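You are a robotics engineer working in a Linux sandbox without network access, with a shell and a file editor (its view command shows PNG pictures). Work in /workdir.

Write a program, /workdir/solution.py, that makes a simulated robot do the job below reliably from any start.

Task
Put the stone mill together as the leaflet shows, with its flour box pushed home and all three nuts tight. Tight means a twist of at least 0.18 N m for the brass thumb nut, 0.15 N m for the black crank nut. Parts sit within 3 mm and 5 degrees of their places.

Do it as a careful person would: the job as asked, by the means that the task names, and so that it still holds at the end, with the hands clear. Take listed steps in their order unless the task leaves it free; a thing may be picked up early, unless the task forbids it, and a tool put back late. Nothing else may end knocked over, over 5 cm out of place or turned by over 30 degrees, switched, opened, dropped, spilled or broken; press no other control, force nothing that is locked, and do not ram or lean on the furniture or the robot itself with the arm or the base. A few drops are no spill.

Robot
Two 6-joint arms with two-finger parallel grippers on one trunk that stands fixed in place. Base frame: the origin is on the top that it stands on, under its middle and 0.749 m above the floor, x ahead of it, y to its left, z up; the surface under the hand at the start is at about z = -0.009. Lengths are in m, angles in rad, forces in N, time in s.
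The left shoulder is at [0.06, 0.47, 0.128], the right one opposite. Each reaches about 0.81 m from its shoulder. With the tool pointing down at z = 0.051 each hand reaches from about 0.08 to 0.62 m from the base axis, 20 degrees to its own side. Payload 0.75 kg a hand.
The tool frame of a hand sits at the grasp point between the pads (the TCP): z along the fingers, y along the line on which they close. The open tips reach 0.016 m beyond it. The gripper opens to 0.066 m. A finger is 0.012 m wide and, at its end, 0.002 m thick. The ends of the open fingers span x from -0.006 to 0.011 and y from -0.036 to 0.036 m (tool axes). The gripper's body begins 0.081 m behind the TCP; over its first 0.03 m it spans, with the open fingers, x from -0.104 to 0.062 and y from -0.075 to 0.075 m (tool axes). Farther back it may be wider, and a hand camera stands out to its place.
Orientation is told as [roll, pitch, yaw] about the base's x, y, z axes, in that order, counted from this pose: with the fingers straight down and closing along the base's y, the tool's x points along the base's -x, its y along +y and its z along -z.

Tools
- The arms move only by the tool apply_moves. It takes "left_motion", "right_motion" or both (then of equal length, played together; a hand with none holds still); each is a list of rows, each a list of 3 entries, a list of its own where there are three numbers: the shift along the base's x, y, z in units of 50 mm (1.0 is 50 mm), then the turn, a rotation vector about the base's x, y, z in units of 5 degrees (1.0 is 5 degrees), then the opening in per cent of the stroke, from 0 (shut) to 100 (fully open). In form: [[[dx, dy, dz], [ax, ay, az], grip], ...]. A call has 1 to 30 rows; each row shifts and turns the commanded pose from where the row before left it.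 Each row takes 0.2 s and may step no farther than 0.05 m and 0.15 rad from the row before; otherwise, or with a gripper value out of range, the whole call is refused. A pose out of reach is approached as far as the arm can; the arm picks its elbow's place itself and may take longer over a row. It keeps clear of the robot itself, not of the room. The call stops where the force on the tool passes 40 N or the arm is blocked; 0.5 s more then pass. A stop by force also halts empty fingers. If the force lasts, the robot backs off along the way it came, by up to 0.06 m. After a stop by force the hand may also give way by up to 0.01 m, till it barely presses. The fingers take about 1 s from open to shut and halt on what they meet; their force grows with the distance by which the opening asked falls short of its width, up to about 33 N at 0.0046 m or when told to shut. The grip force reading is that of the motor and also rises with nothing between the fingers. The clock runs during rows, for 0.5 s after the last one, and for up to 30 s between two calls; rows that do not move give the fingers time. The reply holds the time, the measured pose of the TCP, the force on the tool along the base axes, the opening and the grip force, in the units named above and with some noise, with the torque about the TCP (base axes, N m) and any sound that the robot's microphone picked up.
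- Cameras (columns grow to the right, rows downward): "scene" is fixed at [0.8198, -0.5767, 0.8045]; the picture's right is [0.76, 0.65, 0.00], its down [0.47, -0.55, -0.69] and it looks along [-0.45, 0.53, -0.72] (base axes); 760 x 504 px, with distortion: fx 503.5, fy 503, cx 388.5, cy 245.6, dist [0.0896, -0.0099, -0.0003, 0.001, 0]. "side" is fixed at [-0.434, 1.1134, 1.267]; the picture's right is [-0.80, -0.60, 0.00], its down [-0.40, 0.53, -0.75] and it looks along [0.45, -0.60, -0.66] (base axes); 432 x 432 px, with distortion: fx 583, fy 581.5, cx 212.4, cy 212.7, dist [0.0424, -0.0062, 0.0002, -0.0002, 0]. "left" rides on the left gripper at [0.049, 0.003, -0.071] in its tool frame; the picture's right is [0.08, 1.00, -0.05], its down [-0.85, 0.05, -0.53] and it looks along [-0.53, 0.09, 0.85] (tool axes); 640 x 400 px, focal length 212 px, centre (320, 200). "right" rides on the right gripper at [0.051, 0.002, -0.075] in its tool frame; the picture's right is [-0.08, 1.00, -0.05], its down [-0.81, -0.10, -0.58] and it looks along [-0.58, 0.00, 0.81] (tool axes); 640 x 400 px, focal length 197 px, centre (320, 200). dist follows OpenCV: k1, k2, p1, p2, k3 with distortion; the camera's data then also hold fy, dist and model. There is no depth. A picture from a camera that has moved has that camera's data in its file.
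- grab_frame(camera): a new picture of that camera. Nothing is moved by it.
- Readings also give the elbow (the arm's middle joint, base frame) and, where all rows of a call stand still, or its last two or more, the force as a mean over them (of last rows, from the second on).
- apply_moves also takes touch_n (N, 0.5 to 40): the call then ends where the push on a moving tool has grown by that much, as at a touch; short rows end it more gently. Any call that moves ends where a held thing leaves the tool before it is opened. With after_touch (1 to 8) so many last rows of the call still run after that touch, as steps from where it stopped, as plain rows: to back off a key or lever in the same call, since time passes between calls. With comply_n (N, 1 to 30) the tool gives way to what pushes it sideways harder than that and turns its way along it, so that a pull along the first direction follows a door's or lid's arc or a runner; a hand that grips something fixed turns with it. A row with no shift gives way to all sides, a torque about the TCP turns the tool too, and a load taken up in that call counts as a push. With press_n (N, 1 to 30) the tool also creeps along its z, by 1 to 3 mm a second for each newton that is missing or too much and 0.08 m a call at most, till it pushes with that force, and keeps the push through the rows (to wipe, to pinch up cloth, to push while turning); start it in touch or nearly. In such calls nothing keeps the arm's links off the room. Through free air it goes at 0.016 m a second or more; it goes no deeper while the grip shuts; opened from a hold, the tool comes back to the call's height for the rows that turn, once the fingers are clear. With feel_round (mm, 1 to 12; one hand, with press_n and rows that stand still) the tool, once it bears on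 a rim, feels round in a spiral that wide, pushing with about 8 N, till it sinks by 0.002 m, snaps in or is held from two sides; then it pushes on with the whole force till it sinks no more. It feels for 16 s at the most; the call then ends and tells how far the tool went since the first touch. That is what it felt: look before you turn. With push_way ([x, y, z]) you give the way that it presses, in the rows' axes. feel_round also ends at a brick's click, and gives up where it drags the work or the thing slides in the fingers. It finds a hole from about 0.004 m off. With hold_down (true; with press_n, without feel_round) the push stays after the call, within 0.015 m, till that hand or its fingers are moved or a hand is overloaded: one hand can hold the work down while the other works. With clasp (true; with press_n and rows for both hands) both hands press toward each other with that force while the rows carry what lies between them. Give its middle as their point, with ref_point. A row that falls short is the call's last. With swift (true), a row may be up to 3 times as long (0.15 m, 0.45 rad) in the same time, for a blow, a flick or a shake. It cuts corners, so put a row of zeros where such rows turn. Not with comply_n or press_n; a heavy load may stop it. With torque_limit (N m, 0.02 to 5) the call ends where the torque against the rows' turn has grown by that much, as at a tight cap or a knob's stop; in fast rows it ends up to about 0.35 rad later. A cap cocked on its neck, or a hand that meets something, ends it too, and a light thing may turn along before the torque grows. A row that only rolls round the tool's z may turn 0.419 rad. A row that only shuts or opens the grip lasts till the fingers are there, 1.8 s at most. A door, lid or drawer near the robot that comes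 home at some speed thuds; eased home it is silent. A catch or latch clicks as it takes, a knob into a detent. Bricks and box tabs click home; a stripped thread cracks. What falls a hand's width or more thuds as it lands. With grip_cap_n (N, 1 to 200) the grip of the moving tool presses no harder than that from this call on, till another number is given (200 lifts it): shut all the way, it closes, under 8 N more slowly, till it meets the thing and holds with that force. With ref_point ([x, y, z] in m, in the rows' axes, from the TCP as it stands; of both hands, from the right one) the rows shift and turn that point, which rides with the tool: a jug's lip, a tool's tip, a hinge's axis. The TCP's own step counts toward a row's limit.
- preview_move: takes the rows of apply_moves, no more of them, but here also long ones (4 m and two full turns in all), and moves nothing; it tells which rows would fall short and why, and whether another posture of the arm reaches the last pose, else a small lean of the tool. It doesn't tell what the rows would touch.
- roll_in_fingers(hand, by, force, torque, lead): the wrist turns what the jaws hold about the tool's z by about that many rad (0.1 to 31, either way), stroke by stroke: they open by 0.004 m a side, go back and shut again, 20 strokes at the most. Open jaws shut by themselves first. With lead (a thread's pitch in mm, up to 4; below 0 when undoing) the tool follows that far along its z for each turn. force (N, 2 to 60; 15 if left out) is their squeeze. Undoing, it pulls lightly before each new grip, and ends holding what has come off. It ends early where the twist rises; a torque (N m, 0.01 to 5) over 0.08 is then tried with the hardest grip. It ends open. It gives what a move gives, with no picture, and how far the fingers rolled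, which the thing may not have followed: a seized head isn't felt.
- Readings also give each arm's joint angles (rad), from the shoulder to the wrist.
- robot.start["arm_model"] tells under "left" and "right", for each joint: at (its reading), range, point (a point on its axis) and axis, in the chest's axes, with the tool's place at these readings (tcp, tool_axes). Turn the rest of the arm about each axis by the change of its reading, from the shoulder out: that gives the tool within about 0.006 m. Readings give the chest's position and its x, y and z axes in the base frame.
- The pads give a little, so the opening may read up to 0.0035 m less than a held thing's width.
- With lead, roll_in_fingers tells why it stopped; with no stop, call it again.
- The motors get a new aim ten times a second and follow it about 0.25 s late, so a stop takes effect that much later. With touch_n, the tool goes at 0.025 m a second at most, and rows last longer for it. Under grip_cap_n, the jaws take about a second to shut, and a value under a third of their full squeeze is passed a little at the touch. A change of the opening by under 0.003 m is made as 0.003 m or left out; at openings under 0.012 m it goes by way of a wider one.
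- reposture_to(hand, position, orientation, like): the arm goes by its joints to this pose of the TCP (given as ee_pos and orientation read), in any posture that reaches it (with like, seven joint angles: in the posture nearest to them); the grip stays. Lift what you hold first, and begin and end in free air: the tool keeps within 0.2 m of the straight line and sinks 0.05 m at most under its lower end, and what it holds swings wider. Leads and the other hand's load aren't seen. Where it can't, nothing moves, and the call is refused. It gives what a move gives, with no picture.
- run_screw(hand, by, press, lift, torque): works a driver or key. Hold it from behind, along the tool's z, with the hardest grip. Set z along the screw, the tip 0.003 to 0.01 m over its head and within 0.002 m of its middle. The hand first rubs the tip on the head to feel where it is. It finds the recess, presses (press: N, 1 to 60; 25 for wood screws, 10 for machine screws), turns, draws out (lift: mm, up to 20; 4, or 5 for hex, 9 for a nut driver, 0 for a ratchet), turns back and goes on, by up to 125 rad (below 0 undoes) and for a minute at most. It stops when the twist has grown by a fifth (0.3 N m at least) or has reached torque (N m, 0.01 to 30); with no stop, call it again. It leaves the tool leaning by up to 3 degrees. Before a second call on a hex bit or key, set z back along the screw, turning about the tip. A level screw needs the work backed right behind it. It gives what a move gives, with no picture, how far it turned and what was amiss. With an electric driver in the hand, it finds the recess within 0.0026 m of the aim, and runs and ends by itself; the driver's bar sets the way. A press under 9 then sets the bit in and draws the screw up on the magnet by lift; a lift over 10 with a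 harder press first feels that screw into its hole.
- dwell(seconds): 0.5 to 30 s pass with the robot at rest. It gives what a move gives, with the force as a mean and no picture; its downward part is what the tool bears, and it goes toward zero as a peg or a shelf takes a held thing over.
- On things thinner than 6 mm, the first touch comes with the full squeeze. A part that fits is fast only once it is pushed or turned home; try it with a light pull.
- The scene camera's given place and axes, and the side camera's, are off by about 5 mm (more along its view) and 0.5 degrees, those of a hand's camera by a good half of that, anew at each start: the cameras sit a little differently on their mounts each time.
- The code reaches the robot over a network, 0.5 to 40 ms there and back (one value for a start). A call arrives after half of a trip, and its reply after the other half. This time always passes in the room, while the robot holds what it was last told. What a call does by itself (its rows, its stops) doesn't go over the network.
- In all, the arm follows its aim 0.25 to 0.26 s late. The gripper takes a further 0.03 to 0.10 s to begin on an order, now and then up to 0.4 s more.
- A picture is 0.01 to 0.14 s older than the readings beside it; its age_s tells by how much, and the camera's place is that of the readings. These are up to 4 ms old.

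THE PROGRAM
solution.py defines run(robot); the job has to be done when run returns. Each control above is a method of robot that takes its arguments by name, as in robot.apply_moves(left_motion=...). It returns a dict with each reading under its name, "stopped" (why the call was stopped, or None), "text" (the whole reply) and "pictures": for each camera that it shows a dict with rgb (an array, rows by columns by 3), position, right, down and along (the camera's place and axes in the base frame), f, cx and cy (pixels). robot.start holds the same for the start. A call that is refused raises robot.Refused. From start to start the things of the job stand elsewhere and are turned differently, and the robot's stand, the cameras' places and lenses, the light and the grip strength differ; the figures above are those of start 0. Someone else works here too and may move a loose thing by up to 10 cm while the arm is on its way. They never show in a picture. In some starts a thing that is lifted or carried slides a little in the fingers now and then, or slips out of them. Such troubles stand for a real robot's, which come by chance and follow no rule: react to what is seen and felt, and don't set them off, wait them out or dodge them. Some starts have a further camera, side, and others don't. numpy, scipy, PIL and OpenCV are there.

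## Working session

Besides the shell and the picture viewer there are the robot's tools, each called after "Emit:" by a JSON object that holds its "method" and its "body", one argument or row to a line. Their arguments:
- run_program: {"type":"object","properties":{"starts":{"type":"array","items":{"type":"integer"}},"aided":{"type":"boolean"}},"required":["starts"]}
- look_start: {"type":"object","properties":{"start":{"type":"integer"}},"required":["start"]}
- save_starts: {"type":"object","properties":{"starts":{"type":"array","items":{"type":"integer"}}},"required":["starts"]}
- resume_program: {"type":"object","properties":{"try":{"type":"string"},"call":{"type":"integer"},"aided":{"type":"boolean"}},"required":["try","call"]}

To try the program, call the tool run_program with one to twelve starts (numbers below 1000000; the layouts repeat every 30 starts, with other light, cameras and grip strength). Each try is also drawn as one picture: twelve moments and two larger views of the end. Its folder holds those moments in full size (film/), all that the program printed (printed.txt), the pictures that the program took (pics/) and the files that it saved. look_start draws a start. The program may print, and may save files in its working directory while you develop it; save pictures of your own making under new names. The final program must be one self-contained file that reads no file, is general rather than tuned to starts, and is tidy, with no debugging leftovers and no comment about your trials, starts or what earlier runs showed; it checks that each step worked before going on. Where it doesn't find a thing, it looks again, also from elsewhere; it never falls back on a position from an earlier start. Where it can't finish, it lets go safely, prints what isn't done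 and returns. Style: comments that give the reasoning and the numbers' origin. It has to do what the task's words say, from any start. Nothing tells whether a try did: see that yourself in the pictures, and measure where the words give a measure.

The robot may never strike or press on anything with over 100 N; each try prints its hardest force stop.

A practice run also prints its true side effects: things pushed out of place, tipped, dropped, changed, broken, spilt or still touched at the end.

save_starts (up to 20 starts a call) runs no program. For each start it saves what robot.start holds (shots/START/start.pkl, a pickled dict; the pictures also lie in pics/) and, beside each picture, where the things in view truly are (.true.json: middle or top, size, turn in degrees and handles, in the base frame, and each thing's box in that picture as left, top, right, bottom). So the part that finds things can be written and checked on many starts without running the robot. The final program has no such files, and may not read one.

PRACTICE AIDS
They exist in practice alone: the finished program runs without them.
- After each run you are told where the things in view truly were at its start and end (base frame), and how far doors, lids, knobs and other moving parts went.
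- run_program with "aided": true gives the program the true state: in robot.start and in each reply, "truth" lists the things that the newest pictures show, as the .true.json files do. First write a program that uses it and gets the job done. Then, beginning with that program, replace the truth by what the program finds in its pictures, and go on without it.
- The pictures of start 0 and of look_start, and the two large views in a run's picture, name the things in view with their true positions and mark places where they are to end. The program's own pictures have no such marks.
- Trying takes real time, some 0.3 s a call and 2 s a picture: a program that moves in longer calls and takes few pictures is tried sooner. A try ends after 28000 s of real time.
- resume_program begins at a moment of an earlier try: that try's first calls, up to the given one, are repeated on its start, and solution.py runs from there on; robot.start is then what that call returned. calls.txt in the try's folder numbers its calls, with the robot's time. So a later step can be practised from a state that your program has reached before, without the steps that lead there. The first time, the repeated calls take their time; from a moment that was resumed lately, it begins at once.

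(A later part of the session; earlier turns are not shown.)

```bash
cd /workdir && cat src/d_arm.py
```

```text
# ======================================================================================
# One arm: kinematics, the gripper's shape, and moving in spite of soft joints
# ======================================================================================

# Links and ranges as robot.start["arm_model"] gives them. Joints are counted here without the
# dummy third one, and on both arms in the sense of the right one.
UPPER_ARM, FOREARM, HAND = np.array([0.05955, 0.0, 0.3]), 0.3, 0.1997
# The elbow is stretched at 0.2, and the robot doesn't take its wrist through straight (0).
JOINT_LOW = np.array([-3.054, -1.815, 0.2, -3.054, 0.0, -3.054])
JOINT_HIGH = np.array([3.054, 1.222, 3.107, 3.054, 2.199, 3.054])
# Room for the readings' offsets (up to 0.09 rad) and for the command's lead over the joint.
# Near those two straight postures a millimetre at the tool takes much of a joint's way.
JOINT_LOW += [0.1, 0.1, 0.38, 0.2, 0.3, 0.2]
JOINT_HIGH -= [0.1, 0.08, 0.2, 0.2, 0.12, 0.2]
LEARNING = np.array([0.2, 0.7, 0.3, 0.12, 0.15, 0.12])  # less where the lead is mostly chance
STROKE = 0.066
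PAD = np.array([2.7, 0.0, 11.0]) * MM  # the middle of the fingers' last 10 mm, in the tool frame

# The gripper in mm (tool frame), measured in pictures that one hand took of the other. Each
# entry: z0, z1, (x0, x1, y0, y1) at z0 and at z1. A finger's y counts from its pad.
FINGER = [(-35, 16, (-19.9, 17.8, 0, 24.4), (-2.2, 7.6, 0, 1.5)),
          (-45, -35, (-30, 32, 0, 29), (-19.9, 17.8, 0, 24.4)),
          (-62, -45, (-30, 32, 0, 29), None), (-81, -62, (-22, 22, 0, 29), None)]
PALM = [(-105, -81, (-22, 22, -75, 75), None), (-230, -105, (-40, 28, -32, 32), None),
        (-115, -92, (-60, -22, -16, 16), (-40, -22, -16, 16)),
        (-145, -100, (-112, -60, -22, 22), None), (-97, -70, (37, 63, -13, 13), None)]


class Trouble(Exception):
    """A step didn't go as planned."""


def gripper_blocks(opening):
    def placed(span, sign):
        return (*span[:2], *sorted(sign * (opening / 2 + y) for y in span[2:]))

    return ([(z0, z1, placed(low, sign), placed(high or low, sign))
             for z0, z1, low, high in FINGER for sign in (-1, 1)]
            + [(z0, z1, low, high or low) for z0, z1, low, high in PALM])


@functools.cache
def gripper_shape(opening):
    """The gripper as something that hides things, with 1 mm to spare; opening in mm."""
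    spare = np.array([-1, 1, -1, 1])
    return Shape([Prism(oblong(*(low + spare)), z0, z1 + 1, top=oblong(*(high + spare)))
                  for z0, z1, low, high in gripper_blocks(opening)[:-1]], spacing=200)


@functools.cache
def gripper_balls(opening):
    """Balls (x, y, z, radius in m) that fill the gripper; opening in mm."""
    def spread(low, high, radius):
        inset = min(0.8 * radius, (high - low) / 2)
        count = 1 + int(np.ceil((high - low - 2.1 * radius) / (1.5 * radius)))
        return np.linspace(low + inset, high - inset, count) if count > 1 else [(low + high) / 2]

    balls = []
    for z0, z1, low, high in gripper_blocks(opening):
        z = z1
        while z > z0 + 3:
            x0, x1, y0, y1 = np.add(low, np.subtract(high, low) * (z - z0) / (z1 - z0))
            radius = np.clip(min(y1 - y0, z1 - z0) / 1.8, 1.2, 10 if z1 > -95 else 20)
            balls += itertools.product(spread(x0, x1, radius), spread(y0, y1, radius),
                                       [max(z - 0.8 * radius, z0 + 0.8 * radius)], [radius])
            z -= max(1.5 * radius, 3)
    return np.array(balls) * MM


@functools.cache
def link_shape(length):
    return Shape([rod(45, -30, length + 30, sides=8)], spacing=400)


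def fingertip_shape(opening):
    """The fingers' outline near the tips, where their inner faces fall back by 4.7 mm in 51."""
    shape = Shape([Prism(oblong(-19.9, 17.75, *sorted(sign * (opening / 2 + np.r_[4.74, 24.4]))),
                         -35, 16,
                         top=oblong(-2.23, 7.61, *sorted(sign * (opening / 2 + np.r_[0, 1.53]))))
                   for sign in (-1, 1)], spacing=0.5)
    shape.crease[:] = False
    shape.face_a[shape.points[:, 2] < -20] = 0  # farther back the fingers are curved
    return shape


def chain(joints):
    """The frames of shoulder, elbow and tool, from the shoulder's place."""
    q = np.moveaxis(joints, -1, 0)
    shoulder = turn(2, q[0]) @ turn(1, q[1])
    elbow = shoulder @ shift(*UPPER_ARM) @ turn(1, q[2])
    wrist = elbow @ shift(z=FOREARM) @ turn(2, q[3]) @ turn(1, q[4]) @ turn(2, q[5])
    return np.array([shoulder, elbow, wrist @ shift(z=HAND)])


def unchain(poses):
    """Joint angles for tool poses from the shoulder; out of reach, the elbow is stretched."""
    wrist = apply(poses, [0, 0, -HAND])
    upper, kink = norm(UPPER_ARM), np.arctan2(UPPER_ARM[0], UPPER_ARM[2])
    bend = np.arccos(np.clip((norm(wrist) ** 2 - upper ** 2 - FOREARM ** 2)
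                             / (2 * upper * FOREARM), -1, 1))
    swing = np.arctan2(wrist[..., 1], wrist[..., 0])
    reach = (np.arctan2(norm(wrist[..., :2]), wrist[..., 2])
             - np.arctan2(FOREARM * np.sin(bend), upper + FOREARM * np.cos(bend)))
    rest = inverse(turn(2, swing) @ turn(1, reach + bend)) @ poses
    return np.stack([swing, reach - kink, bend + kink, np.arctan2(rest[..., 1, 2], rest[..., 0, 2]),
                     lean(rest), np.arctan2(rest[..., 2, 1], -rest[..., 2, 0])], -1)


def slack(joints):
    """How far the joint that is nearest to its limit may still go."""
    return np.minimum(joints - JOINT_LOW, JOINT_HIGH - joints).min(-1)


def loads(joints):
    """The weight's moment on shoulder and elbow, as a share of that of the level arm."""
    elbow = np.sin(joints[..., 1] + joints[..., 2])
    return 0.6 * np.sin(joints[..., 1] + 0.2) + 0.4 * elbow, elbow


class Arm:
    """Poses and joint angles here are the true ones, as far as calibration knows them; what
    the robot reads is called told."""

    def __init__(self, robot, side):
        self.robot, self.side = robot, side
        self.mirror = 1 if side == "right" else -1
        self.shoulder = np.add(robot.start["chest position"],
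                               robot.start["arm_model"][side]["point"][1])
        # The six joints' offsets, shoulder and elbow flex, the shoulder's shift and its tilt.
        self.errors = np.zeros(13)
        self.local = np.eye(4)     # what the latest look at the mill showed to be left over
        self.grip = 100.0
        self.held = None           # a Body whose pose is given in the tool frame
        self.read(robot.start)
        self.mount = inverse(self.told_pose) @ View(robot.start["pictures"][side]).pose
        self.aim = self.told_pose  # the commanded pose, from which rows count
        self.learnt = np.zeros((2, 6))  # see leads()

    def read(self, reply):
        side, mirror = self.side, self.mirror
        axes = Rotation.from_euler("xyz", reply[side + "_orientation"]).as_matrix() * [-1, 1, -1]
        self.told_pose = make_pose(axes, reply[side + "_ee_pos"])
        self.told = np.delete(reply[side + "_joint angles"], 2) * [mirror, 1, 1, mirror, 1, mirror]
        self.opening = reply[side + "_grip_width"]
        self.reply = reply

    def root(self, errors):
        return nudged(shift(*self.shoulder), np.r_[errors[8:], 0])

    def frames(self, joints):
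        return self.local @ self.root(self.errors) @ chain(joints)

    def forward(self, joints):
        return self.frames(joints)[2]

    def solve(self, poses):
        return unchain(inverse(self.local @ self.root(self.errors)) @ poses)

    def solve_told(self, pose):
        return unchain(shift(*-self.shoulder) @ pose)

    def corrected(self, told, told_pose, errors):
        """The true pose for readings; the pose is told more finely than the angles."""
        joints = told + errors[:6]
        joints[1:3] += errors[6:8] * loads(told)
        return (self.root(errors) @ chain(joints)[2]
                @ inverse(shift(*self.shoulder) @ chain(told)[2]) @ told_pose)

    @property
    def pose(self):
        return self.local @ self.corrected(self.told, self.told_pose, self.errors)

    @property
    def joints(self):
        return self.solve(self.pose)

    def balls(self, joints, opening=None):
        """Centres (a set for each row of joints) and radii of balls that fill the arm."""
        gripper = gripper_balls(round((self.opening if opening is None else opening) / MM))
        shoulder, elbow, tool = self.frames(joints)
        shares = np.linspace(0.2, 1, 9)[:, None]
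        centres = [apply(tool, gripper[:, :3]), apply(shoulder, shares * UPPER_ARM),
                   apply(elbow, (shares - 0.1) * FOREARM * UP)]
        return np.concatenate(centres, -2), np.r_[gripper[:, 3], [0.045] * 18]

    def bodies(self):
        """The gripper and the two long links, as things that hide others."""
        shoulder, elbow, _ = self.frames(self.joints)
        return [Body("gripper", gripper_shape(round(self.opening / MM)), self.pose),
                Body("forearm", link_shape(300), elbow),
                Body("upper arm", link_shape(300), shoulder @ turn(1, 0.2))]

    def find_mount(self, picture):
        """Correct the camera's place on the hand from where it sees the open fingertips."""
        view = View(picture, self.mount)
        tips = Body("fingertips", fingertip_shape(self.opening / MM), np.eye(4))
        scores = cv2.blur(view.shift_scores(*view.edges(tips), 25), (5, 5))
        middle = np.array([0, 0, 0.005])
        ray = view.rays(view.project(middle) + cv2.minMaxLoc(scores)[3] - 25)
        guess = shift(*(view.eye + ray * norm(middle - view.eye) - middle))
        fit = fit_pose([view], [tips.at(guess)], [0.003] * 3 + [0.005] * 3,
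                       spreads=(8, 6, 4, 3, 2, 1), prior=np.eye(4))
        return fit.support, inverse(fit.pose) @ self.mount

    def leads(self, joints):
        """How far the command is ahead of each joint as it slides backward, and forward: a
        rough rule from moving the joints to and fro, plus what this arm's moves have shown."""
        shoulder, elbow = loads(joints)
        sag = np.array([0, -0.026 * shoulder, -0.006 * elbow, 0, 0, 0])
        friction = np.array([0.003, 0.004 + 0.02 * abs(shoulder), 0.01, 0.003, 0.005, 0.003])
        return np.sort([sag - friction, sag + friction] + self.learnt, axis=0)

    @property
    def lead(self):
        return self.solve_told(self.aim) - self.solve_told(self.told_pose)

    def follow(self, path, opening=None, touching=False, rest=0, **options):
        """Go through rows of joint angles; False if the call was cut short. A joint stays put
        till its command is ahead by what friction takes, so that lead is added as it sets off.
        The motors count in steps of 0.0015 rad; less than that isn't worth setting off for."""
        if opening is not None:
            self.grip = float(np.clip(100 * opening / STROKE, 0, 100))
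        before = self.joints
        offsets = self.solve_told(self.told_pose) - before
        lead, sliding, aims = np.clip(self.lead, *self.leads(before)), np.zeros(6), []
        for joints in path:
            share = np.clip(np.abs(joints - before) / 0.002, 0, 1)
            lead += share * (np.choose(joints > before, self.leads(joints)) - lead)
            sliding += share * (np.sign(joints - before) - sliding)
            aims.append(shift(*self.shoulder) @ chain(joints + offsets + lead)[2])
            before = joints
        arrived = self.command(aims, rest, **options)
        if arrived and not touching:
            misses = self.lead - self.leads(self.joints)
            self.learnt += LEARNING * np.clip([-sliding, sliding], 0, 1) * misses.clip(-0.02, 0.02)
            self.learnt = self.learnt.clip(-LEARNING / 20, LEARNING / 20)
        return arrived

    def command(self, aims, rest=0, **options):
        """Pass the commanded pose through aims, then stand still for some rows."""
        steps = []
        for aim in aims:
            step = step_between(self.aim, aim)
            count = 1 + int(max(norm(step[:3]) / 0.049, norm(step[3:]) / 0.148))
            steps += [step / count] * count
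            self.aim = aim
        rows = [[list(step[:3] / 0.05), list(step[3:] / (5 * DEG)), self.grip]
                for step in steps + [np.zeros(6)] * rest]
        for first in range(0, len(rows), 30):
            self.read(self.robot.apply_moves(**{self.side + "_motion": rows[first:first + 30]},
                                             **options))
            if self.reply["stopped"] or "out of reach" in self.reply["text"]:
                self.aim = self.told_pose
                return False
        return True

    def restate_aim(self):
        """Rows add up with some drift, and not at all across a stop. A posture is absolute."""
        angles = Rotation.from_matrix(self.aim[:3, :3] * [-1, 1, -1]).as_euler("xyz")
        with contextlib.suppress(self.robot.Refused):
            self.read(self.robot.reposture_to(
                hand=self.side, position=list(self.aim[:3, 3]), orientation=list(angles),
                like=self.reply[self.side + "_joint angles"]))

    def line(self, goal, speed=0.08, start=None):
        """Poses along the straight way to a pose, one for each row of 0.2 s."""
        start = self.pose if start is None else start
        step = step_between(start, goal)
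        count = 1 + int(max(norm(step[:3]), 0.12 * norm(step[3:])) / (0.2 * speed))
        return [nudged(start, step * (k + 1) / count) for k in range(count)]

    def trace(self, poses, **options):
        path = self.solve(np.array(poses))
        if slack(path).min() < min(slack(self.joints), 0) - 0.15:
            raise Trouble(f"the {self.side} arm doesn't reach there")
        return self.follow(path, **options)

    def move(self, goal, speed=0.08, **options):
        return self.trace(self.line(goal, speed), **options)

    def set_opening(self, opening, **options):
        self.follow([], opening, touching=True, rest=2, **options)

    def settle(self, goal, tolerance=0.0007, speed=0.05, **options):
        """Move, and correct what friction has left over; the height matters less."""
        for _ in range(5):
            self.move(goal, speed, **options)
            if norm(step_between(self.pose, goal) * [1, 1, 0.4, 0.04, 0.04, 0.04]) < tolerance:
                break
```

```bash
cd /workdir && cat src/e_bench.py src/f_mill.py
```

```text
# ======================================================================================
# What stands on the table, and ways for the arms between it
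# ======================================================================================

TRAVEL_ROOM = 0.03  # on the way the tool sags by up to 0.02 m and cuts corners


@functools.cache
def sparse_points(shape):
    """Points on the shape's edges, about 6 mm apart."""
    return shape.points[np.unique(np.round(shape.points / 6), axis=0, return_index=True)[1]]


class Bench:
    def __init__(self, robot):
        self.robot = robot
        self.arms = [Arm(robot, "left"), Arm(robot, "right")]
        self.table = 0.0   # the table's height and the parts' scale, till they are measured
        self.scale = 1.0
        self.mill = []     # the base, then the parts fitted so far
        self.loose = []    # what else is on the table
        self.unseen = []   # room to keep out of till it has been looked at
        self.fixtures = [Body("mast", MAST, np.eye(4))]
        self.fixtures += [Body(arm.side, ARM_FOOT, shift(*arm.shoulder[:2])) for arm in self.arms]
        self.chance = np.random.default_rng(0)

    def other(self, arm):
        return self.arms[arm is self.arms[0]]

    def things(self):
        return self.fixtures + self.mill + self.loose

    def room(self, arm, joints, opening=None, held=None, ignore=(), floor=0.0, alone=False):
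        """For each row of joint angles, the gap (up to 0.05 m) between everything else and the
        arm with the held part. The table counts as lower by floor; alone leaves out the other
        arm."""
        joints = np.atleast_2d(joints)
        centres, radii = arm.balls(joints, opening)
        gripper = len(radii) - 18
        # The robot keeps its gripper some centimetres off its own upper arm.
        own = norm(centres[:, :gripper:3, None] - centres[:, None, gripper:gripper + 9:2])
        own = (own - radii[:gripper:3, None]).min((1, 2)) - 0.075
        if held is not None:
            points = apply(arm.forward(joints), held.to_world(sparse_points(held.shape)))
            centres = np.concatenate([centres, points], 1)
            radii = np.r_[radii, np.zeros(points.shape[1])]
        gaps = np.minimum(centres[..., 2] - radii - self.table + floor, 0.05)
        other = self.other(arm)
        for body in self.things() + self.unseen + ([] if alone else other.bodies()):
            if body not in ignore:
                near = norm(centres - body.middle) - radii < body.radius + gaps.min(1)[:, None]
                if body.name == arm.side:
                    near[:, gripper:gripper + 9] = False
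                if near.any():
                    reach = np.broadcast_to(radii, near.shape)[near]
                    gaps[near] = np.minimum(gaps[near], body.distance(centres[near]) - reach)
        return np.minimum(gaps.min(1), own)

    def way_out(self, arm, joints):
        """Joint angles, 0.01 m apart, on the roomiest straight way out into free air."""
        pose, ways = arm.forward(joints), []
        inward = unit((arm.shoulder - pose[:3, 3]) * [1, 1, 0])
        for way in unit(np.array([UP, -pose[:3, 2], UP + inward, 0.2 * UP + inward])):
            path = arm.solve(shift(*np.outer(way, np.arange(0, 0.2, 0.01))) @ pose)
            room = np.where(slack(path) > -0.1, self.room(arm, path, held=arm.held), 0)
            last = np.argmax(room.clip(None, TRAVEL_ROOM))
            if room[0] >= TRAVEL_ROOM:
                return path[:1]
            crowding = np.exp(-room[:last + 1] / 0.004).sum() + 100 * (TRAVEL_ROOM - room[last]).clip(0)
            ways.append((crowding, path[:last + 1]))
        return min(ways, key=lambda way: way[0])[1]

    def route(self, arm, start, goal):
        """Joint angles to pass on the shortest clear way, by two stations at the most."""
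        ends = np.array([start, goal])
        end_poses, end_room = arm.forward(ends), self.room(arm, ends, held=arm.held)

        def length(a, b):
            return np.abs((a - b) * [0.5, 0.5, 0.4, 0.25, 0.25, 0.12]).sum(-1)

        @functools.cache
        def clear(i, j):
            way = np.linspace(stations[i], stations[j], 2 + int(lengths[i, j] / 0.025))
            # Where an end is cramped, the way has to gain room as it leaves that end.
            needed = np.min(end_room - 0.002 + 0.1 * length(way[:, None], ends), 1)
            return np.all(self.room(arm, way, held=arm.held) > np.minimum(needed, TRAVEL_ROOM))

        stations = [*ends]
        for end, pose in zip(ends, end_poses):
            inward = unit((arm.shoulder - pose[:3, 3]) * [1, 1, 0])
            rise, back = combinations([0.03, 0.07, 0.13, 0.2, 0.28, 0.36], [0, 0.08, 0.2])
            steps = [*(rise[:, None] * UP + back[:, None] * inward), -0.06 * pose[:3, 2],
                     *self.chance.normal([0, 0, 0.1], 0.08, (12, 3))]
            stations += [*arm.solve(shift(*np.transpose(steps)) @ pose),
                         np.r_[end[0], -0.3, 1.3, 0, 1.5, end[5]]]
        stations = np.array(stations)
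        usable = (slack(stations) > 0) & (self.room(arm, stations, held=arm.held) > 0.005)
        stations = np.vstack([ends, stations[2:][usable[2:]]])
        lengths = length(stations[:, None], stations)
        total = lengths[0][:, None] + lengths + lengths[1]
        for i, j in zip(*np.unravel_index(np.argsort(total, axis=None), total.shape)):
            if clear(0, i) and clear(j, 1) and clear(i, j):
                return stations[[0, i, j, 1]]
        raise Trouble(f"there is no clear way for the {arm.side} arm")

    def travel(self, arm, goal):
        """Go to joint angles, gathering speed gently after each station and losing it before."""
        leaving, arriving = self.way_out(arm, arm.joints), self.way_out(arm, goal)[::-1]
        stations, path = self.route(arm, leaving[-1], arriving[0]), [*leaving[1:]]
        for start, end in zip(stations, stations[1:]):
            poses = arm.forward(np.linspace(start, end, 9))
            steps = np.array([step_between(a, b) for a, b in zip(poses, poses[1:])])
            count = 8 * max(norm(steps[:, :3]).max() / 0.04, norm(steps[:, 3:]).max() / 0.13,
                            np.abs(end - start).max() / 1.6)
            if count > 0.02:
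                pace = np.r_[0.25, 0.6, np.ones(max(int(count - 0.7), 0)), 0.6, 0.25]
                path += [start + (end - start) * share for share in np.cumsum(pace) / pace.sum()]
        arrived = arm.follow(path)
        arm.restate_aim()
        if not arrived or len(arriving) > 1 and not arm.follow(arriving):
            raise Trouble(f"the {arm.side} arm was stopped on its way")

    def park(self, arm):
        """Fold the arm up over its own side of the table."""
        rest = np.array([0, -0.55, 1.7, 0, 1.7, 0])
        if np.abs(arm.joints - rest).max() > 0.15:
            self.travel(arm, rest)

    def lookouts(self, arm, point, distances, dips, rolls=(0,), slant=20):
        """Joint angles from which the hand's camera sees a point, with the distance, the
        sight's dip and bearing, and the roll about it. The sight passes the fingertips at a
        slant of 27 degrees to the fingers; at a smaller one they don't hide the point."""
        distance, dip, bearing, roll = combinations(distances, np.radians(dips),
                                                    np.arange(24) * 15 * DEG, np.radians(rolls))
        poses = (shift(*point) @ turn(2, bearing) @ turn(1, np.pi / 2 + dip) @ turn(2, roll)
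                 @ shift(z=-distance) @ turn(1, slant * DEG) @ shift(*-arm.mount[:3, 3]))
        joints = arm.solve(poses)
        usable = slack(joints) > 0.08
        return [values[usable] for values in (joints, distance, dip, bearing, roll)]

    def go_to_best(self, arm, joints, costs, room=0.025):
        """Travel to the cheapest of the joint angles that has room and a way; give its index."""
        order, tries = np.argsort(costs), 0
        for first in range(0, len(order), 40):
            batch = order[first:first + 40]
            for index in batch[self.room(arm, joints[batch], held=arm.held) > room]:
                try:
                    self.travel(arm, joints[index])
                    return index
                except Trouble:
                    tries += 1
                    if tries == 4:
                        raise
        raise Trouble(f"the {arm.side} arm has no room there")

    def look(self, arm):
        """A picture from the hand's camera, placed by the calibrated arm."""
        picture = self.robot.grab_frame(camera=arm.side)["pictures"][arm.side]
        return View(picture, arm.pose @ arm.mount, arm.bodies()[:1] + self.other(arm).bodies())


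# ======================================================================================
# Finding the mill's base, and calibrating both arms on it
# ======================================================================================

def table_grid(cell, height):
    """Points that cover everything within reach of the arms."""
    x, y = np.meshgrid(np.arange(-0.4, 0.85, cell), np.arange(-0.9, 0.9, cell), indexing="ij")
    return np.stack([x, y, np.full_like(x, height)], -1)


def peaks(scores, apart, least):
    """Indices of local maxima, highest first."""
    found = np.argwhere((scores == ndimage.maximum_filter(scores, apart)) & (scores > least))
    return sorted(map(tuple, found), key=lambda index: -scores[index])


class Sighting:
    """An arm's readings, and where the base then seemed to be from its camera."""

    def __init__(self, arm, view, fit, scale):
        self.arm, self.told, self.told_pose = arm, arm.told, arm.told_pose
        self.camera, self.base, self.scale = view.pose, fit.pose, scale
        # No set of offsets explains the arm to better than 0.3 mm and 2 mrad.
        spread = (np.linalg.inv(fit.information + np.eye(6))
                  + np.diag([0.0003] * 3 + [0.002] * 3) ** 2)
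        self.weights = np.linalg.cholesky(np.linalg.inv(spread)).T


class MillFinder(Bench):
    def fixed_views(self):
        blockers = [body for arm in self.arms for body in arm.bodies()] + self.fixtures
        return [View(self.robot.grab_frame(camera=name)["pictures"][name], blockers=blockers)
                for name in ("scene", "side") if name in self.robot.start["pictures"]]

    def find_base(self, views):
        """Try the base's edges on each large patch that is warmer in colour than the table."""
        grid = table_grid(0.005, 0.055)
        fits = []
        for view in views:
            colour = view.sample(view.project(grid))
            shown = view.shows(grid.reshape(-1, 3)).reshape(grid.shape[:2])
            warmth = (colour[..., 0] - colour[..., 2]) / (colour.sum(2) + 30)
            ahead = shown & (norm(grid[..., :2] - [0.3, 0]) < 0.35)
            if not ahead.any():
                continue
            warm = np.float32(shown & (warmth > np.median(warmth[ahead]) + 0.03))
            patches = cv2.GaussianBlur(warm, (0, 0), 7) - cv2.GaussianBlur(warm, (0, 0), 25)
            for index in peaks(patches, 15, 0.12)[:6]:
                base = Body("base", BASE, shift(*grid[index][:2], self.table))
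                poses = base.pose @ turn(2, np.arange(0, 360, 8) * DEG)
                for _, pose in search([view], base, poses, 0.05, 0.005)[:3]:
                    fits += [(fit_pose([view], [Body("base", BASE, pose, scale)],
                                       [0.02, 0.02, 0.001, 0, 0, 0.2]), scale)
                             for scale in (0.94, 0.99, 1.04)]
        fits = [(fit, scale) for fit, scale in fits if fit.count > 120 and fit.support > 0.45]
        fits.sort(key=lambda found: -found[0].support)
        return [Body("base", BASE, fit.pose, scale) for k, (fit, scale) in enumerate(fits)
                if all(norm(fit.pose[:3, 3] - other.pose[:3, 3]) > 0.05 for other, _ in fits[:k])]

    def calibrate(self, base):
        """Look at the base in many postures. That gives the joints' offsets, the cameras'
        seats, and the base's pose and size. Gives the pictures; None if it isn't the base."""
        self.mill, self.scale = [base], base.scale
        sightings, shots, seats = [], [], {arm: arm.mount for arm in self.arms}
        for arm in sorted(self.arms, key=lambda arm: norm(arm.shoulder - base.middle)):
            joints, distance = self.lookouts(arm, base.middle, (0.21, 0.26, 0.32),
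                                             range(30, 90, 10), range(-180, 180, 30), 22)[:2]
            novelty, mounts = np.minimum(1, 2 - np.abs(joints[:, 5])), []
            for count in range(10):
                self.go_to_best(arm, joints, 5 * distance - novelty)
                novelty = np.minimum(novelty if count else 9,
                                     norm((joints - arm.joints) * [1, 1, 1, 1, 1, 0.4]))
                view = self.look(arm)
                guess = sight_search(view, base, 50 if count < 3 else 20)
                fit = fit_pose([view], [base.at(guess)], [0.02] * 3 + [0.1] * 3,
                               spreads=(5, 3, 2, 1.3, 0.8))
                mounts.append(arm.find_mount(view.picture))
                shots.append((arm, arm.told, arm.told_pose, view))
                seats[arm] = max(mounts, key=lambda found: found[0])[1]
                if fit.support > 0.5 and fit.count > 150:
                    sightings.append(Sighting(arm, view, fit, base.scale))
                    self.adjust(sightings, seats)
                if count - sum(sighting.arm is arm for sighting in sightings) > 3:
                    self.park(arm)
                    return None
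            self.park(arm)
        for arm, told, told_pose, view in shots:
            view.blockers[0].pose = arm.corrected(told, told_pose, arm.errors)
            view.pose = view.blockers[0].pose @ arm.mount
        views = [view for *_, view in shots if self.anchor(view) is not None]
        self.find_front(views)
        return views

    def adjust(self, sightings, seats):
        """Least squares over all sightings so far; seats are the cameras' by the fingertips."""
        base = self.mill[0]
        start, scale = base.pose, base.scale
        # Expected sizes: of the base's error so far; then of Arm.errors and the seat's error.
        of_arm = [0.05] * 6 + [0.005] * 2 + [0.008, 0.003, 0.0015, 0.007, 0.007]
        sizes = np.r_[[0.015] * 3, 0.05, 0.04, (of_arm + [0.001] * 3 + [0.007] * 3) * 2]

        def unpack(shares):
            values = shares * sizes
            arms = {arm: (part[:13], nudged(seats[arm], part[13:]))
                    for arm, part in zip(self.arms, np.split(values[5:], 2))}
            return nudged(start, np.r_[values[:3], 0, 0, values[3]]), scale + values[4], arms

        def misses(shares):
            pose, size, arms = unpack(shares)
            rows = [shares]
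            for sighting in sightings:
                errors, mount = arms[sighting.arm]
                tool = sighting.arm.corrected(sighting.told, sighting.told_pose, errors)
                seen = inverse(tool @ mount) @ pose
                seen[:3, 3] *= sighting.scale / size
                miss = sighting.weights @ step_between(sighting.camera @ seen, sighting.base)
                rows.append(miss / (1 + miss @ miss / 20) ** 0.35)  # a false fit counts little
            return np.concatenate(rows)

        result = least_squares(misses, np.zeros(len(sizes)), ftol=1e-4, max_nfev=40)
        base.pose, base.scale, arms = unpack(result.x)
        self.scale, self.table = base.scale, base.pose[2, 3]
        for arm in self.arms:
            arm.errors, arm.mount = arms[arm]

    def anchor(self, view, others=()):
        """Correct a picture's camera by the mill in it; gives that correction, or None."""
        firm = [body for body in self.mill if body.name not in TURNING]
        fit = fit_pose([view], firm, [0.003] * 3 + [0.008] * 3, spreads=(4, 2.5, 1.5, 0.8),
                       others=[*others, *(body for body in self.things() if body not in firm)])
        if fit.support < 0.35 or fit.count < 60:
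            return None
        correction = self.mill[0].pose @ inverse(fit.pose)
        view.pose = correction @ view.pose
        return correction

    def find_front(self, views):
        """But for the opening for the flour box, the base looks the same from both sides."""
        base, evidence = self.mill[0], 0.0
        for view, side in itertools.product(views, (-1, 1)):
            points = base.to_world(np.transpose(combinations([side * FRONT], [-41, 41],
                                                             range(12, 46, 3))))
            points = points[view.shows(points, [base])]
            if len(points):
                weight = match_edges(view, points, np.tile(UP, (len(points), 1)), 1.0)[1]
                evidence += side * np.sum(weight - 0.25)
        if evidence < 0:
            base.pose = base.pose @ turn(2, np.pi)
```

```bash
cd /workdir && cat src/h_plans.py src/i_hands.py dev/hooks.py dev/x_one.py dev/build.sh
```

```text
# ======================================================================================
# Choosing the arm, the hold and, where one move won't do, a place to set a part down
# ======================================================================================

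TAKE_SPARE, DROP_SPARE = 0.016, 0.010  # the fingers' opening beyond a part's width
HOVER = 0.03                           # how far over its first gate a carried part arrives


def grasps(part):
    """All tool poses (in the part's frame) that hold it, and the width of each hold."""
    poses, widths = [], []
    for point, width, turns, slant in HOLDS[part.name]:
        about, flip, tilt = np.radians(combinations(turns, [0, 180], range(-70, 71, 10)))
        poses += [*turn(2, about) @ shift(*np.multiply(point, part.scale * MM))
                  @ turn(0, slant * DEG) @ turn(2, flip) @ turn(1, np.pi + tilt) @ shift(*-PAD)]
        widths += [width * part.scale * MM] * len(about)
    return np.array(poses), np.array(widths)


def alike(name, pose):
    """All poses in which a part looks as it does in this one."""
    return pose @ turn(2, np.arange(LOOKS[name]) * 2 * np.pi / LOOKS[name])


class Plan:
    def __init__(self, cost=np.inf, arm=None, grasp=None, width=None, goal=None):
        self.cost, self.arm, self.grasp, self.width, self.goal = cost, arm, grasp, width, goal


class Planner(MillFinder):
    def in_mill(self, place, yaw=0.0):
        return self.mill[0].pose @ shift(*np.multiply(place, self.scale * MM)) @ turn(2, yaw)

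    def strain(self, arm, tools, rise):
        """What it costs to work at tool poses and up to rise over them: infinite out of reach;
        high for a leaning tool, a joint near its limit, or a long reach (a soft, sticky arm)."""
        joints = arm.solve(tools)
        least = np.minimum(slack(joints), slack(arm.solve(shift(z=rise) @ tools)))
        cost = (np.pi - lean(tools)) ** 2 + 2 * loads(joints)[0] + 2 * np.exp(-np.abs(least) / 0.12)
        return np.where(least > 0.03, cost, np.inf)

    def effort(self, arm, tools, openings, rise, part):
        """The strain, and more where the open gripper has little room beside other things."""
        cost = self.strain(arm, tools, rise)
        openings = np.broadcast_to(np.minimum(openings, STROKE), cost.shape)
        for opening, height in itertools.product(np.unique(openings), np.arange(0.003, rise, 0.03)):
            chosen = np.isfinite(cost) & (openings == opening)
            if chosen.any():
                poses, back = np.unique(tools[chosen].round(5), axis=0, return_inverse=True)
                room = self.room(arm, arm.solve(shift(z=height) @ poses), opening, ignore=[part],
                                 floor=0.003, alone=True)[back.ravel()]
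                cost[chosen] += np.where(room > 0.002, 2 * np.exp(-np.abs(room) / 0.005), np.inf)
        return cost

    def lift_height(self, part):
        """The spindle has to come out of its block first."""
        return 0.06 if part.name == "spindle" else 0.045

    def plan(self, part, goals, rise, now=None):
        """The cheapest way to bring a part (from the pose now) to one of the goals in one move."""
        holds, widths = grasps(part)
        now, best = part.pose if now is None else now, Plan()
        for arm in self.arms:
            take = self.effort(arm, now @ holds, widths + TAKE_SPARE, self.lift_height(part), part)
            able = np.flatnonzero(np.isfinite(take))
            if len(able):
                cost = take[able] / 2 + self.effort(arm, goals[:, None] @ holds[able],
                                                    widths[able] + DROP_SPARE, rise, part)
                goal, k = np.unravel_index(cost.argmin(), cost.shape)
                if cost.min() < best.cost:
                    best = Plan(cost.min(), arm, holds[able[k]], widths[able[k]], goals[goal])
        return best

    def lane(self):
        """The room that the box needs in front of the mill."""
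        return Body("lane", LANE, self.mill[0].pose, self.scale)

    def free_places(self, part):
        """Upright poses for a part between the arms, two fingers' width from all else."""
        x, y, z = combinations(np.arange(0.12, 0.55, 0.035), np.arange(-0.42, 0.43, 0.035),
                               [self.table + 0.005])
        others = [body for body in self.things() if body is not part] + [self.lane()]
        room = np.min([body.distance(np.c_[x, y, z]) for body in others], 0)
        width = norm((part.shape.corners - part.shape.middle)[:, :2]).max() * part.scale * MM
        free = room > width + 0.025
        yaws = np.radians(range(0, 360 // LOOKS[part.name], 15 if LOOKS[part.name] > 1 else 20))
        return (shift(x[free], y[free], self.table)[:, None] @ turn(2, yaws)
                @ shift(*-part.shape.middle[:2] * part.scale * MM)).reshape(-1, 4, 4)

    def plan_by_table(self, part, goals, rise):
        """A move to a free place from which the goals are reached; its cost is that of both."""
        holds, widths = grasps(part)
        places, lift = self.free_places(part), self.lift_height(part)
        there, onward = [], []
        for arm in self.arms:
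            take = self.effort(arm, part.pose @ holds, widths + TAKE_SPARE, lift, part)
            put = self.effort(arm, goals[:, None] @ holds, widths + DROP_SPARE, rise, part).min(0)
            for costs, known in ((there, take / 2), (onward, put)):
                few = np.argsort(known)[:40]
                between = self.strain(arm, places[:, None] @ holds[few], lift)
                costs.append((known[few] + between / 2).min(1))
        rough, best = np.min(there, 0) + np.min(onward, 0), Plan()
        for _ in range(12):
            if not len(rough) or rough.min() >= best.cost - 1:
                break
            place = places[rough.argmin()]
            rough[norm(places[:, :3, 3] - place[:3, 3]) < 0.05] = np.inf
            first = self.plan(part, alike(part.name, place), lift)
            first.cost = first.cost / 2 + self.plan(part, goals, rise, place).cost
            best = min(best, first, key=lambda plan: plan.cost)
        return best


# ======================================================================================
# Taking, carrying and setting down
# ======================================================================================

class Lost(Trouble):
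    """A part isn't where it was."""


class Hands(Planner):
    def spot(self, part, views, reach):
        """Measure the pose of a loose part from close by."""
        others = [body for body in self.things() if body is not part]
        yaws = [0] if LOOKS[part.name] == 24 else np.linspace(-8, 8, 5) * reach
        guess = search(views, part, part.pose @ turn(2, yaws), reach, others=others)[0][1]
        fit = fit_pose(views, [part.at(guess)], [0.005, 0.005, 0.002, 0.003, 0.003, 0.1], others)
        if fit.support < 0.45:
            raise Lost(f"the {part.name} isn't where it was")
        part.pose = fit.pose
        return fit

    def take(self, part, plan):
        arm, lift = plan.arm, self.lift_height(part)
        self.park(self.other(arm))
        arm.local = np.eye(4)
        arm.set_opening(plan.width + TAKE_SPARE)
        self.travel(arm, arm.solve(shift(z=lift) @ part.pose @ plan.grasp))
        self.spot(part, [self.look(arm)], 0.015)
        arm.settle(shift(z=0.022) @ part.pose @ plan.grasp, 0.002)
        self.spot(part, [self.look(arm)], 0.003)
        arm.settle(shift(z=0.016) @ part.pose @ plan.grasp, 0.001)
        arm.settle(shift(z=0.003) @ part.pose @ plan.grasp, 0.002, 0.03)
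        arm.settle(part.pose @ plan.grasp, 0.0008, 0.02)
        arm.set_opening(0)
        # The pads have pushed the part into their middle and square to themselves.
        slip = step_between(np.eye(4), inverse(arm.pose) @ part.pose @ plan.grasp)
        self.loose.remove(part)
        arm.held = part.at(nudged(np.eye(4), slip * [1, 0, 1, 0, 1, 0]) @ inverse(plan.grasp))
        arm.move(shift(z=lift) @ arm.pose, 0.06)
        self.check_hold(arm, self.look(arm))

    def check_hold(self, arm, view):
        """Measure how the part lies between the pads: it can slide and turn in their plane."""
        to_tool = arm.mount @ inverse(view.pose)
        own = View(view.picture, arm.mount, [view.blockers[0].at(np.eye(4))]
                   + [body.at(to_tool @ body.pose) for body in self.mill])
        fit = fit_pose([own], [arm.held], [0.002, 0.0005, 0.001, 0.02, 0.05, 0.02], pivot=PAD)
        arm.held.pose = fit.pose
        return fit

    def sight(self, arm):
        """One picture shows both the mill and the held part."""
        view = self.look(arm)
        carried = [arm.held.at(arm.pose @ arm.held.pose)] if arm.held else []
        correction = self.anchor(view, carried)
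        if correction is not None:
            arm.local = correction @ arm.local
        if arm.held:
            self.check_hold(arm, view)
        return view

    def let_go(self, arm, width, rise):
        part = arm.held.at(arm.pose @ arm.held.pose)
        arm.set_opening(width + DROP_SPARE)
        arm.held = None
        arm.move(shift(z=rise) @ arm.pose, 0.06)
        return part


# ---------------------------------------------------------------- dev only
import pickle, sys, time, traceback
np.set_printoptions(precision=2, suppress=True, linewidth=220)
class Tap:
    def __init__(s, robot, n=0):
        s.r = robot; s.start = robot.start; s.Refused = robot.Refused; s.n = n; s.t = 0; s.truth = {}; s.last = []
        s.f = open('out.log', 'w'); s.views = []; s.moves = []; s.take(robot.start); s.texts = open('texts.log', 'w')
    def take(s, r):
        s.t = r.get('t', s.t)
        if r.get('truth') and r.get('pictures'):
            s.last = r['truth']
            for t in r['truth']:
                s.truth[(t['name'], tuple(t['centre']))] = t
    def __getattr__(s, k):
        def call(**kw):
            s.n += 1
            try: r = getattr(s.r, k)(**kw)
            except s.Refused as e: log('   REFUSED', k, e); raise
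            s.take(r)
            L = [l for l in r.get('text', '').split('\n') if l and not l.startswith(('left_', 'right_', 'chest', 't:', 'left joints', 'right joints'))]
            if k != 'grab_frame': print(s.n, k, {a: (len(b) if a.endswith('motion') else b) for a, b in kw.items()}, L, file=s.texts)
            if r.get('stopped'): log('   STOP', k, r['stopped'])
            for l in L:
                if 'out of reach' in l: log('   REACH', l[-90:])
                if 'sound' in l.lower() or 'heard' in l.lower(): log('   SOUND', l)
            return r
        return call
TAP = None
def log(*a):
    if TAP is None: print(*a)
    else: print('[%d %.0fs]' % (TAP.n, TAP.t), *a, file=TAP.f, flush=True)
def wrap_method(cls, name):
    def deco(fn):
        old = getattr(cls, name)
        setattr(cls, name, lambda self, *a, **k: fn(old, self, *a, **k))
    return deco
def brief(b): return None if b is None else (b.name, b.pose.copy(), b.scale)
@wrap_method(Bench, 'look')
def _(old, self, arm):
    v = old(self, arm); v.n = TAP.n
    TAP.views.append(dict(n=TAP.n, side=arm.side, pose=v.pose.copy(), tool=arm.pose, told=arm.told, told_pose=arm.told_pose, opening=arm.opening, mount=arm.mount, other=(self.other(arm).joints, self.other(arm).opening),
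                          mill=[brief(b) for b in self.mill], loose=[brief(b) for b in self.loose], held={a.side: brief(a.held) for a in self.arms}, truth=TAP.last, scale=self.scale))
    return v
@wrap_method(Arm, 'follow')
def _(old, self, path, *a, **k):
    q0, l0 = self.joints, self.lead.copy()
    r = old(self, path, *a, **k)
    TAP.moves.append(dict(n=TAP.n, side=self.side, q0=q0, l0=l0, path=np.array(path), q1=self.joints, l1=self.lead.copy(), k=k, ok=r, held=self.held and self.held.name, F=self.reply[self.side + '_wrist_force'], T=self.reply[self.side + '_ft_torque'], w=self.opening, g=self.reply[self.side + '_finger_force']))
    return r
def dev_run(robot, fn, n=0):
    global TAP
    TAP = Tap(robot, n); t = time.process_time()
    try: fn(TAP)
    except Exception:
        log(traceback.format_exc()); print('CRASH', traceback.format_exc()[-300:])
    log('cpu', time.process_time() - t)
    pickle.dump((TAP.views, TAP.moves), open('log.pkl', 'wb')); TAP.texts.close()
def overlay(view,bodies,others=(),k=3,crop=None,rot=True,pad=12,size=None):
    P=[view.project(view.edges(b,[*others,*[o for o in bodies if o is not b]])[0]) for b in bodies]
    if crop=='auto':
        A=np.vstack(P)
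        if len(A)==0: A=np.array([[0,0],view.size])
        c=(A.min(0)+A.max(0))/2;h=min((A.max(0)-A.min(0)).max()/2+pad,199)
        c=np.clip(c,h,view.size-h);crop=(int(c[0]-h),int(c[1]-h),int(c[0]-h)+int(2*h),int(c[1]-h)+int(2*h))
    if crop is None: crop=(0,0,*view.size)
    im=view.picture['rgb'].astype(np.float32)[crop[1]:crop[3],crop[0]:crop[2]]
    if size: k=size/max(im.shape[:2])
    im=cv2.resize(im,None,fx=k,fy=k,interpolation=cv2.INTER_CUBIC).clip(0,255)
    im=(255*(im/255)**0.8).astype(np.uint8)
    for i,p in enumerate(P):
        for u in (p-crop[:2]+0.5)*k-0.5: cv2.circle(im,(int(round(u[0]*8)),int(round(u[1]*8))),6,[(0,255,0),(255,0,255),(0,255,255),(255,255,0)][i%4],-1,cv2.LINE_AA,3)
    return np.ascontiguousarray(im[::-1,::-1]) if rot and view.size[0]==640 else im
TN={'flour box':'box','brass bush':'bush','grey bed stone':'bed','steel spindle':'spindle','beige runner stone':'runner','stone casing':'casing','wooden hopper':'hopper','black pillar':'pillar','green bridge':'bridge','orange crank':'crank','brass thumb nut':'thumb nut','black crank nut':'crank nut','spindle block':'block'}
def true_bodies(T,sc):
    out=[]
    for t in T:
        P=shift(*t['centre'][:2],t['foot_top_z'][0])@turn(2,t['yaw']*DEG)
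        if t['name']=='leaflet': out.append(Body('leaflet',LEAFLET,P,t['size'][0]/.420))
        elif t['name'] in TN:
            n=TN[t['name']];S=SHAPES[n]
            if n in('casing','bridge','box','bed'):P=P@turn(2,np.pi/2)
            out.append(Body(n,S,P@shift(*(-S.middle[:2]*sc*MM)),sc))
    return out

import os
from PIL import Image
def note(view, bodies, tag='', others=()):
    if TAP is None: return
    os.makedirs('ov', exist_ok=True)
    Image.fromarray(overlay(view, bodies, others, crop='auto', size=480, pad=25)).save('ov/%04d%s.jpg' % (getattr(view, 'n', TAP.n), tag), quality=90)
def mm(step): return np.r_[step[:3] * 1000, step[3:] / DEG].round(1)
def true_now(name): return [(t['centre'], t['yaw'], t['tilt'], t['foot_top_z']) for t in TAP.last if TN.get(t['name']) == name]
class Pk(pickle.Pickler):
    def persistent_id(s, o):
        if o is TAP: return 'tap'
        if isinstance(o, type) and globals().get(o.__name__) is o: return o.__name__
        if isinstance(o, Shape):
            for k, v in {**globals(), **SHAPES}.items():
                if v is o: return k
class Up(pickle.Unpickler):
    def persistent_load(s, k): return TAP if k == 'tap' else {**globals(), **SHAPES}[k]
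def save_state(J, tag):
    with open('state_%d.pkl' % TAP.n, 'wb') as f: Pk(f).dump(J.__dict__)
    log('STATE', tag)
def load_state(cls, path):
    J = cls.__new__(cls); J.__dict__.update(Up(open(path, 'rb')).load()); TAP.n = int(path.split('_')[-1][:-4])
    for a in J.arms: a.read(TAP.start)
    return J
@wrap_method(Hands, 'spot')
def _(old, self, part, views, reach):
    P = part.pose
    try: f = old(self, part, views, reach); log('  spot', part.name, 'sup %.2f n %d' % (f.support, f.count), mm(step_between(P, part.pose)), 'z %.1f' % ((part.pose[2, 3] - self.table) * 1000)); return f
    finally: note(views[-1], [part], 'spot')
@wrap_method(Hands, 'check_hold')
def _(old, self, arm, view):
    P = arm.held.pose; f = old(self, arm, view); log('  hold', 'sup %.2f n %d' % (f.support, f.count), mm(step_between(P, arm.held.pose)), 'w %.1f' % (arm.opening * 1000))
    note(view, [arm.held.at(view.pose @ inverse(arm.mount) @ arm.held.pose)] + (self.mill if norm(arm.pose[:2, 3] - self.mill[0].pose[:2, 3]) < .1 else []), 'hold'); return f
@wrap_method(MillFinder, 'anchor')
def _(old, self, view, *a):
    P = view.pose @ shift(z=.09); c = old(self, view, *a); log('  anchor', None if c is None else mm(step_between(P, c @ P))); return c
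@wrap_method(Arm, 'settle')
def _(old, self, goal, *a, **k):
    n = TAP.n; old(self, goal, *a, **k); log('  settle', TAP.n - n, mm(step_between(goal, self.pose)))
def main(tap):
    J = load_state(Hands, '/workdir/runs/013_start9/state_109.pkl'); arm = J.arms[0]; arm.learnt *= 0; rng = np.random.default_rng(1)
    seat = SEATS[1]; goal = J.in_mill(seat.place); goal = goal @ turn(2, heading(inverse(goal) @ arm.pose @ arm.held.pose))
    tool = lambda h: shift(z=h) @ goal @ inverse(arm.held.pose)
    err = lambda: mm(step_between(goal, arm.pose @ arm.held.pose))
    h = 12 * MM * J.scale
    for k in range(10):
        off = shift(*unit(rng.normal(size=2)) * [0, 0, 0, 0, 2, 2, 2, 3, 3, 3][k] * MM)
        arm.move(shift(z=.02) @ arm.pose); arm.restate_aim(); arm.move(tool(h + .02)); J.sight(arm); log('--- off', off[:2, 3] * 1000)
        for d in (12, 7, 4, 1.5):
            arm.move(off @ tool(h + d * MM), .03); log('   ', d, err())
        arm.move(off @ tool(h - .004), .02, touching=True); log('through', err(), arm.reply[arm.side + '_wrist_force'])
        if err()[2] > h * 1000 - 2.5:
            arm.command([], 3, press_n=[4, 8][k % 2], feel_round=4, push_way=[0, 0, -1]); arm.aim = arm.told_pose; log('felt', err(), arm.reply['text'].split('\n')[0][:300])
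        else:
            arm.move(tool(-.003), .02, touching=True); log('down', err(), arm.reply[arm.side + '_wrist_force'])
        J.sight(arm); log('seen', err(), true_now(seat.name))
def run(robot): dev_run(robot, main)
#!/bin/bash
# build.sh [dev file]: without argument the final program
cd /workdir
if [ -z "$1" ]; then cat src/*.py > solution.py; else cat src/*.py dev/hooks.py "$@" > solution.py; fi
python -c "import solution"
```

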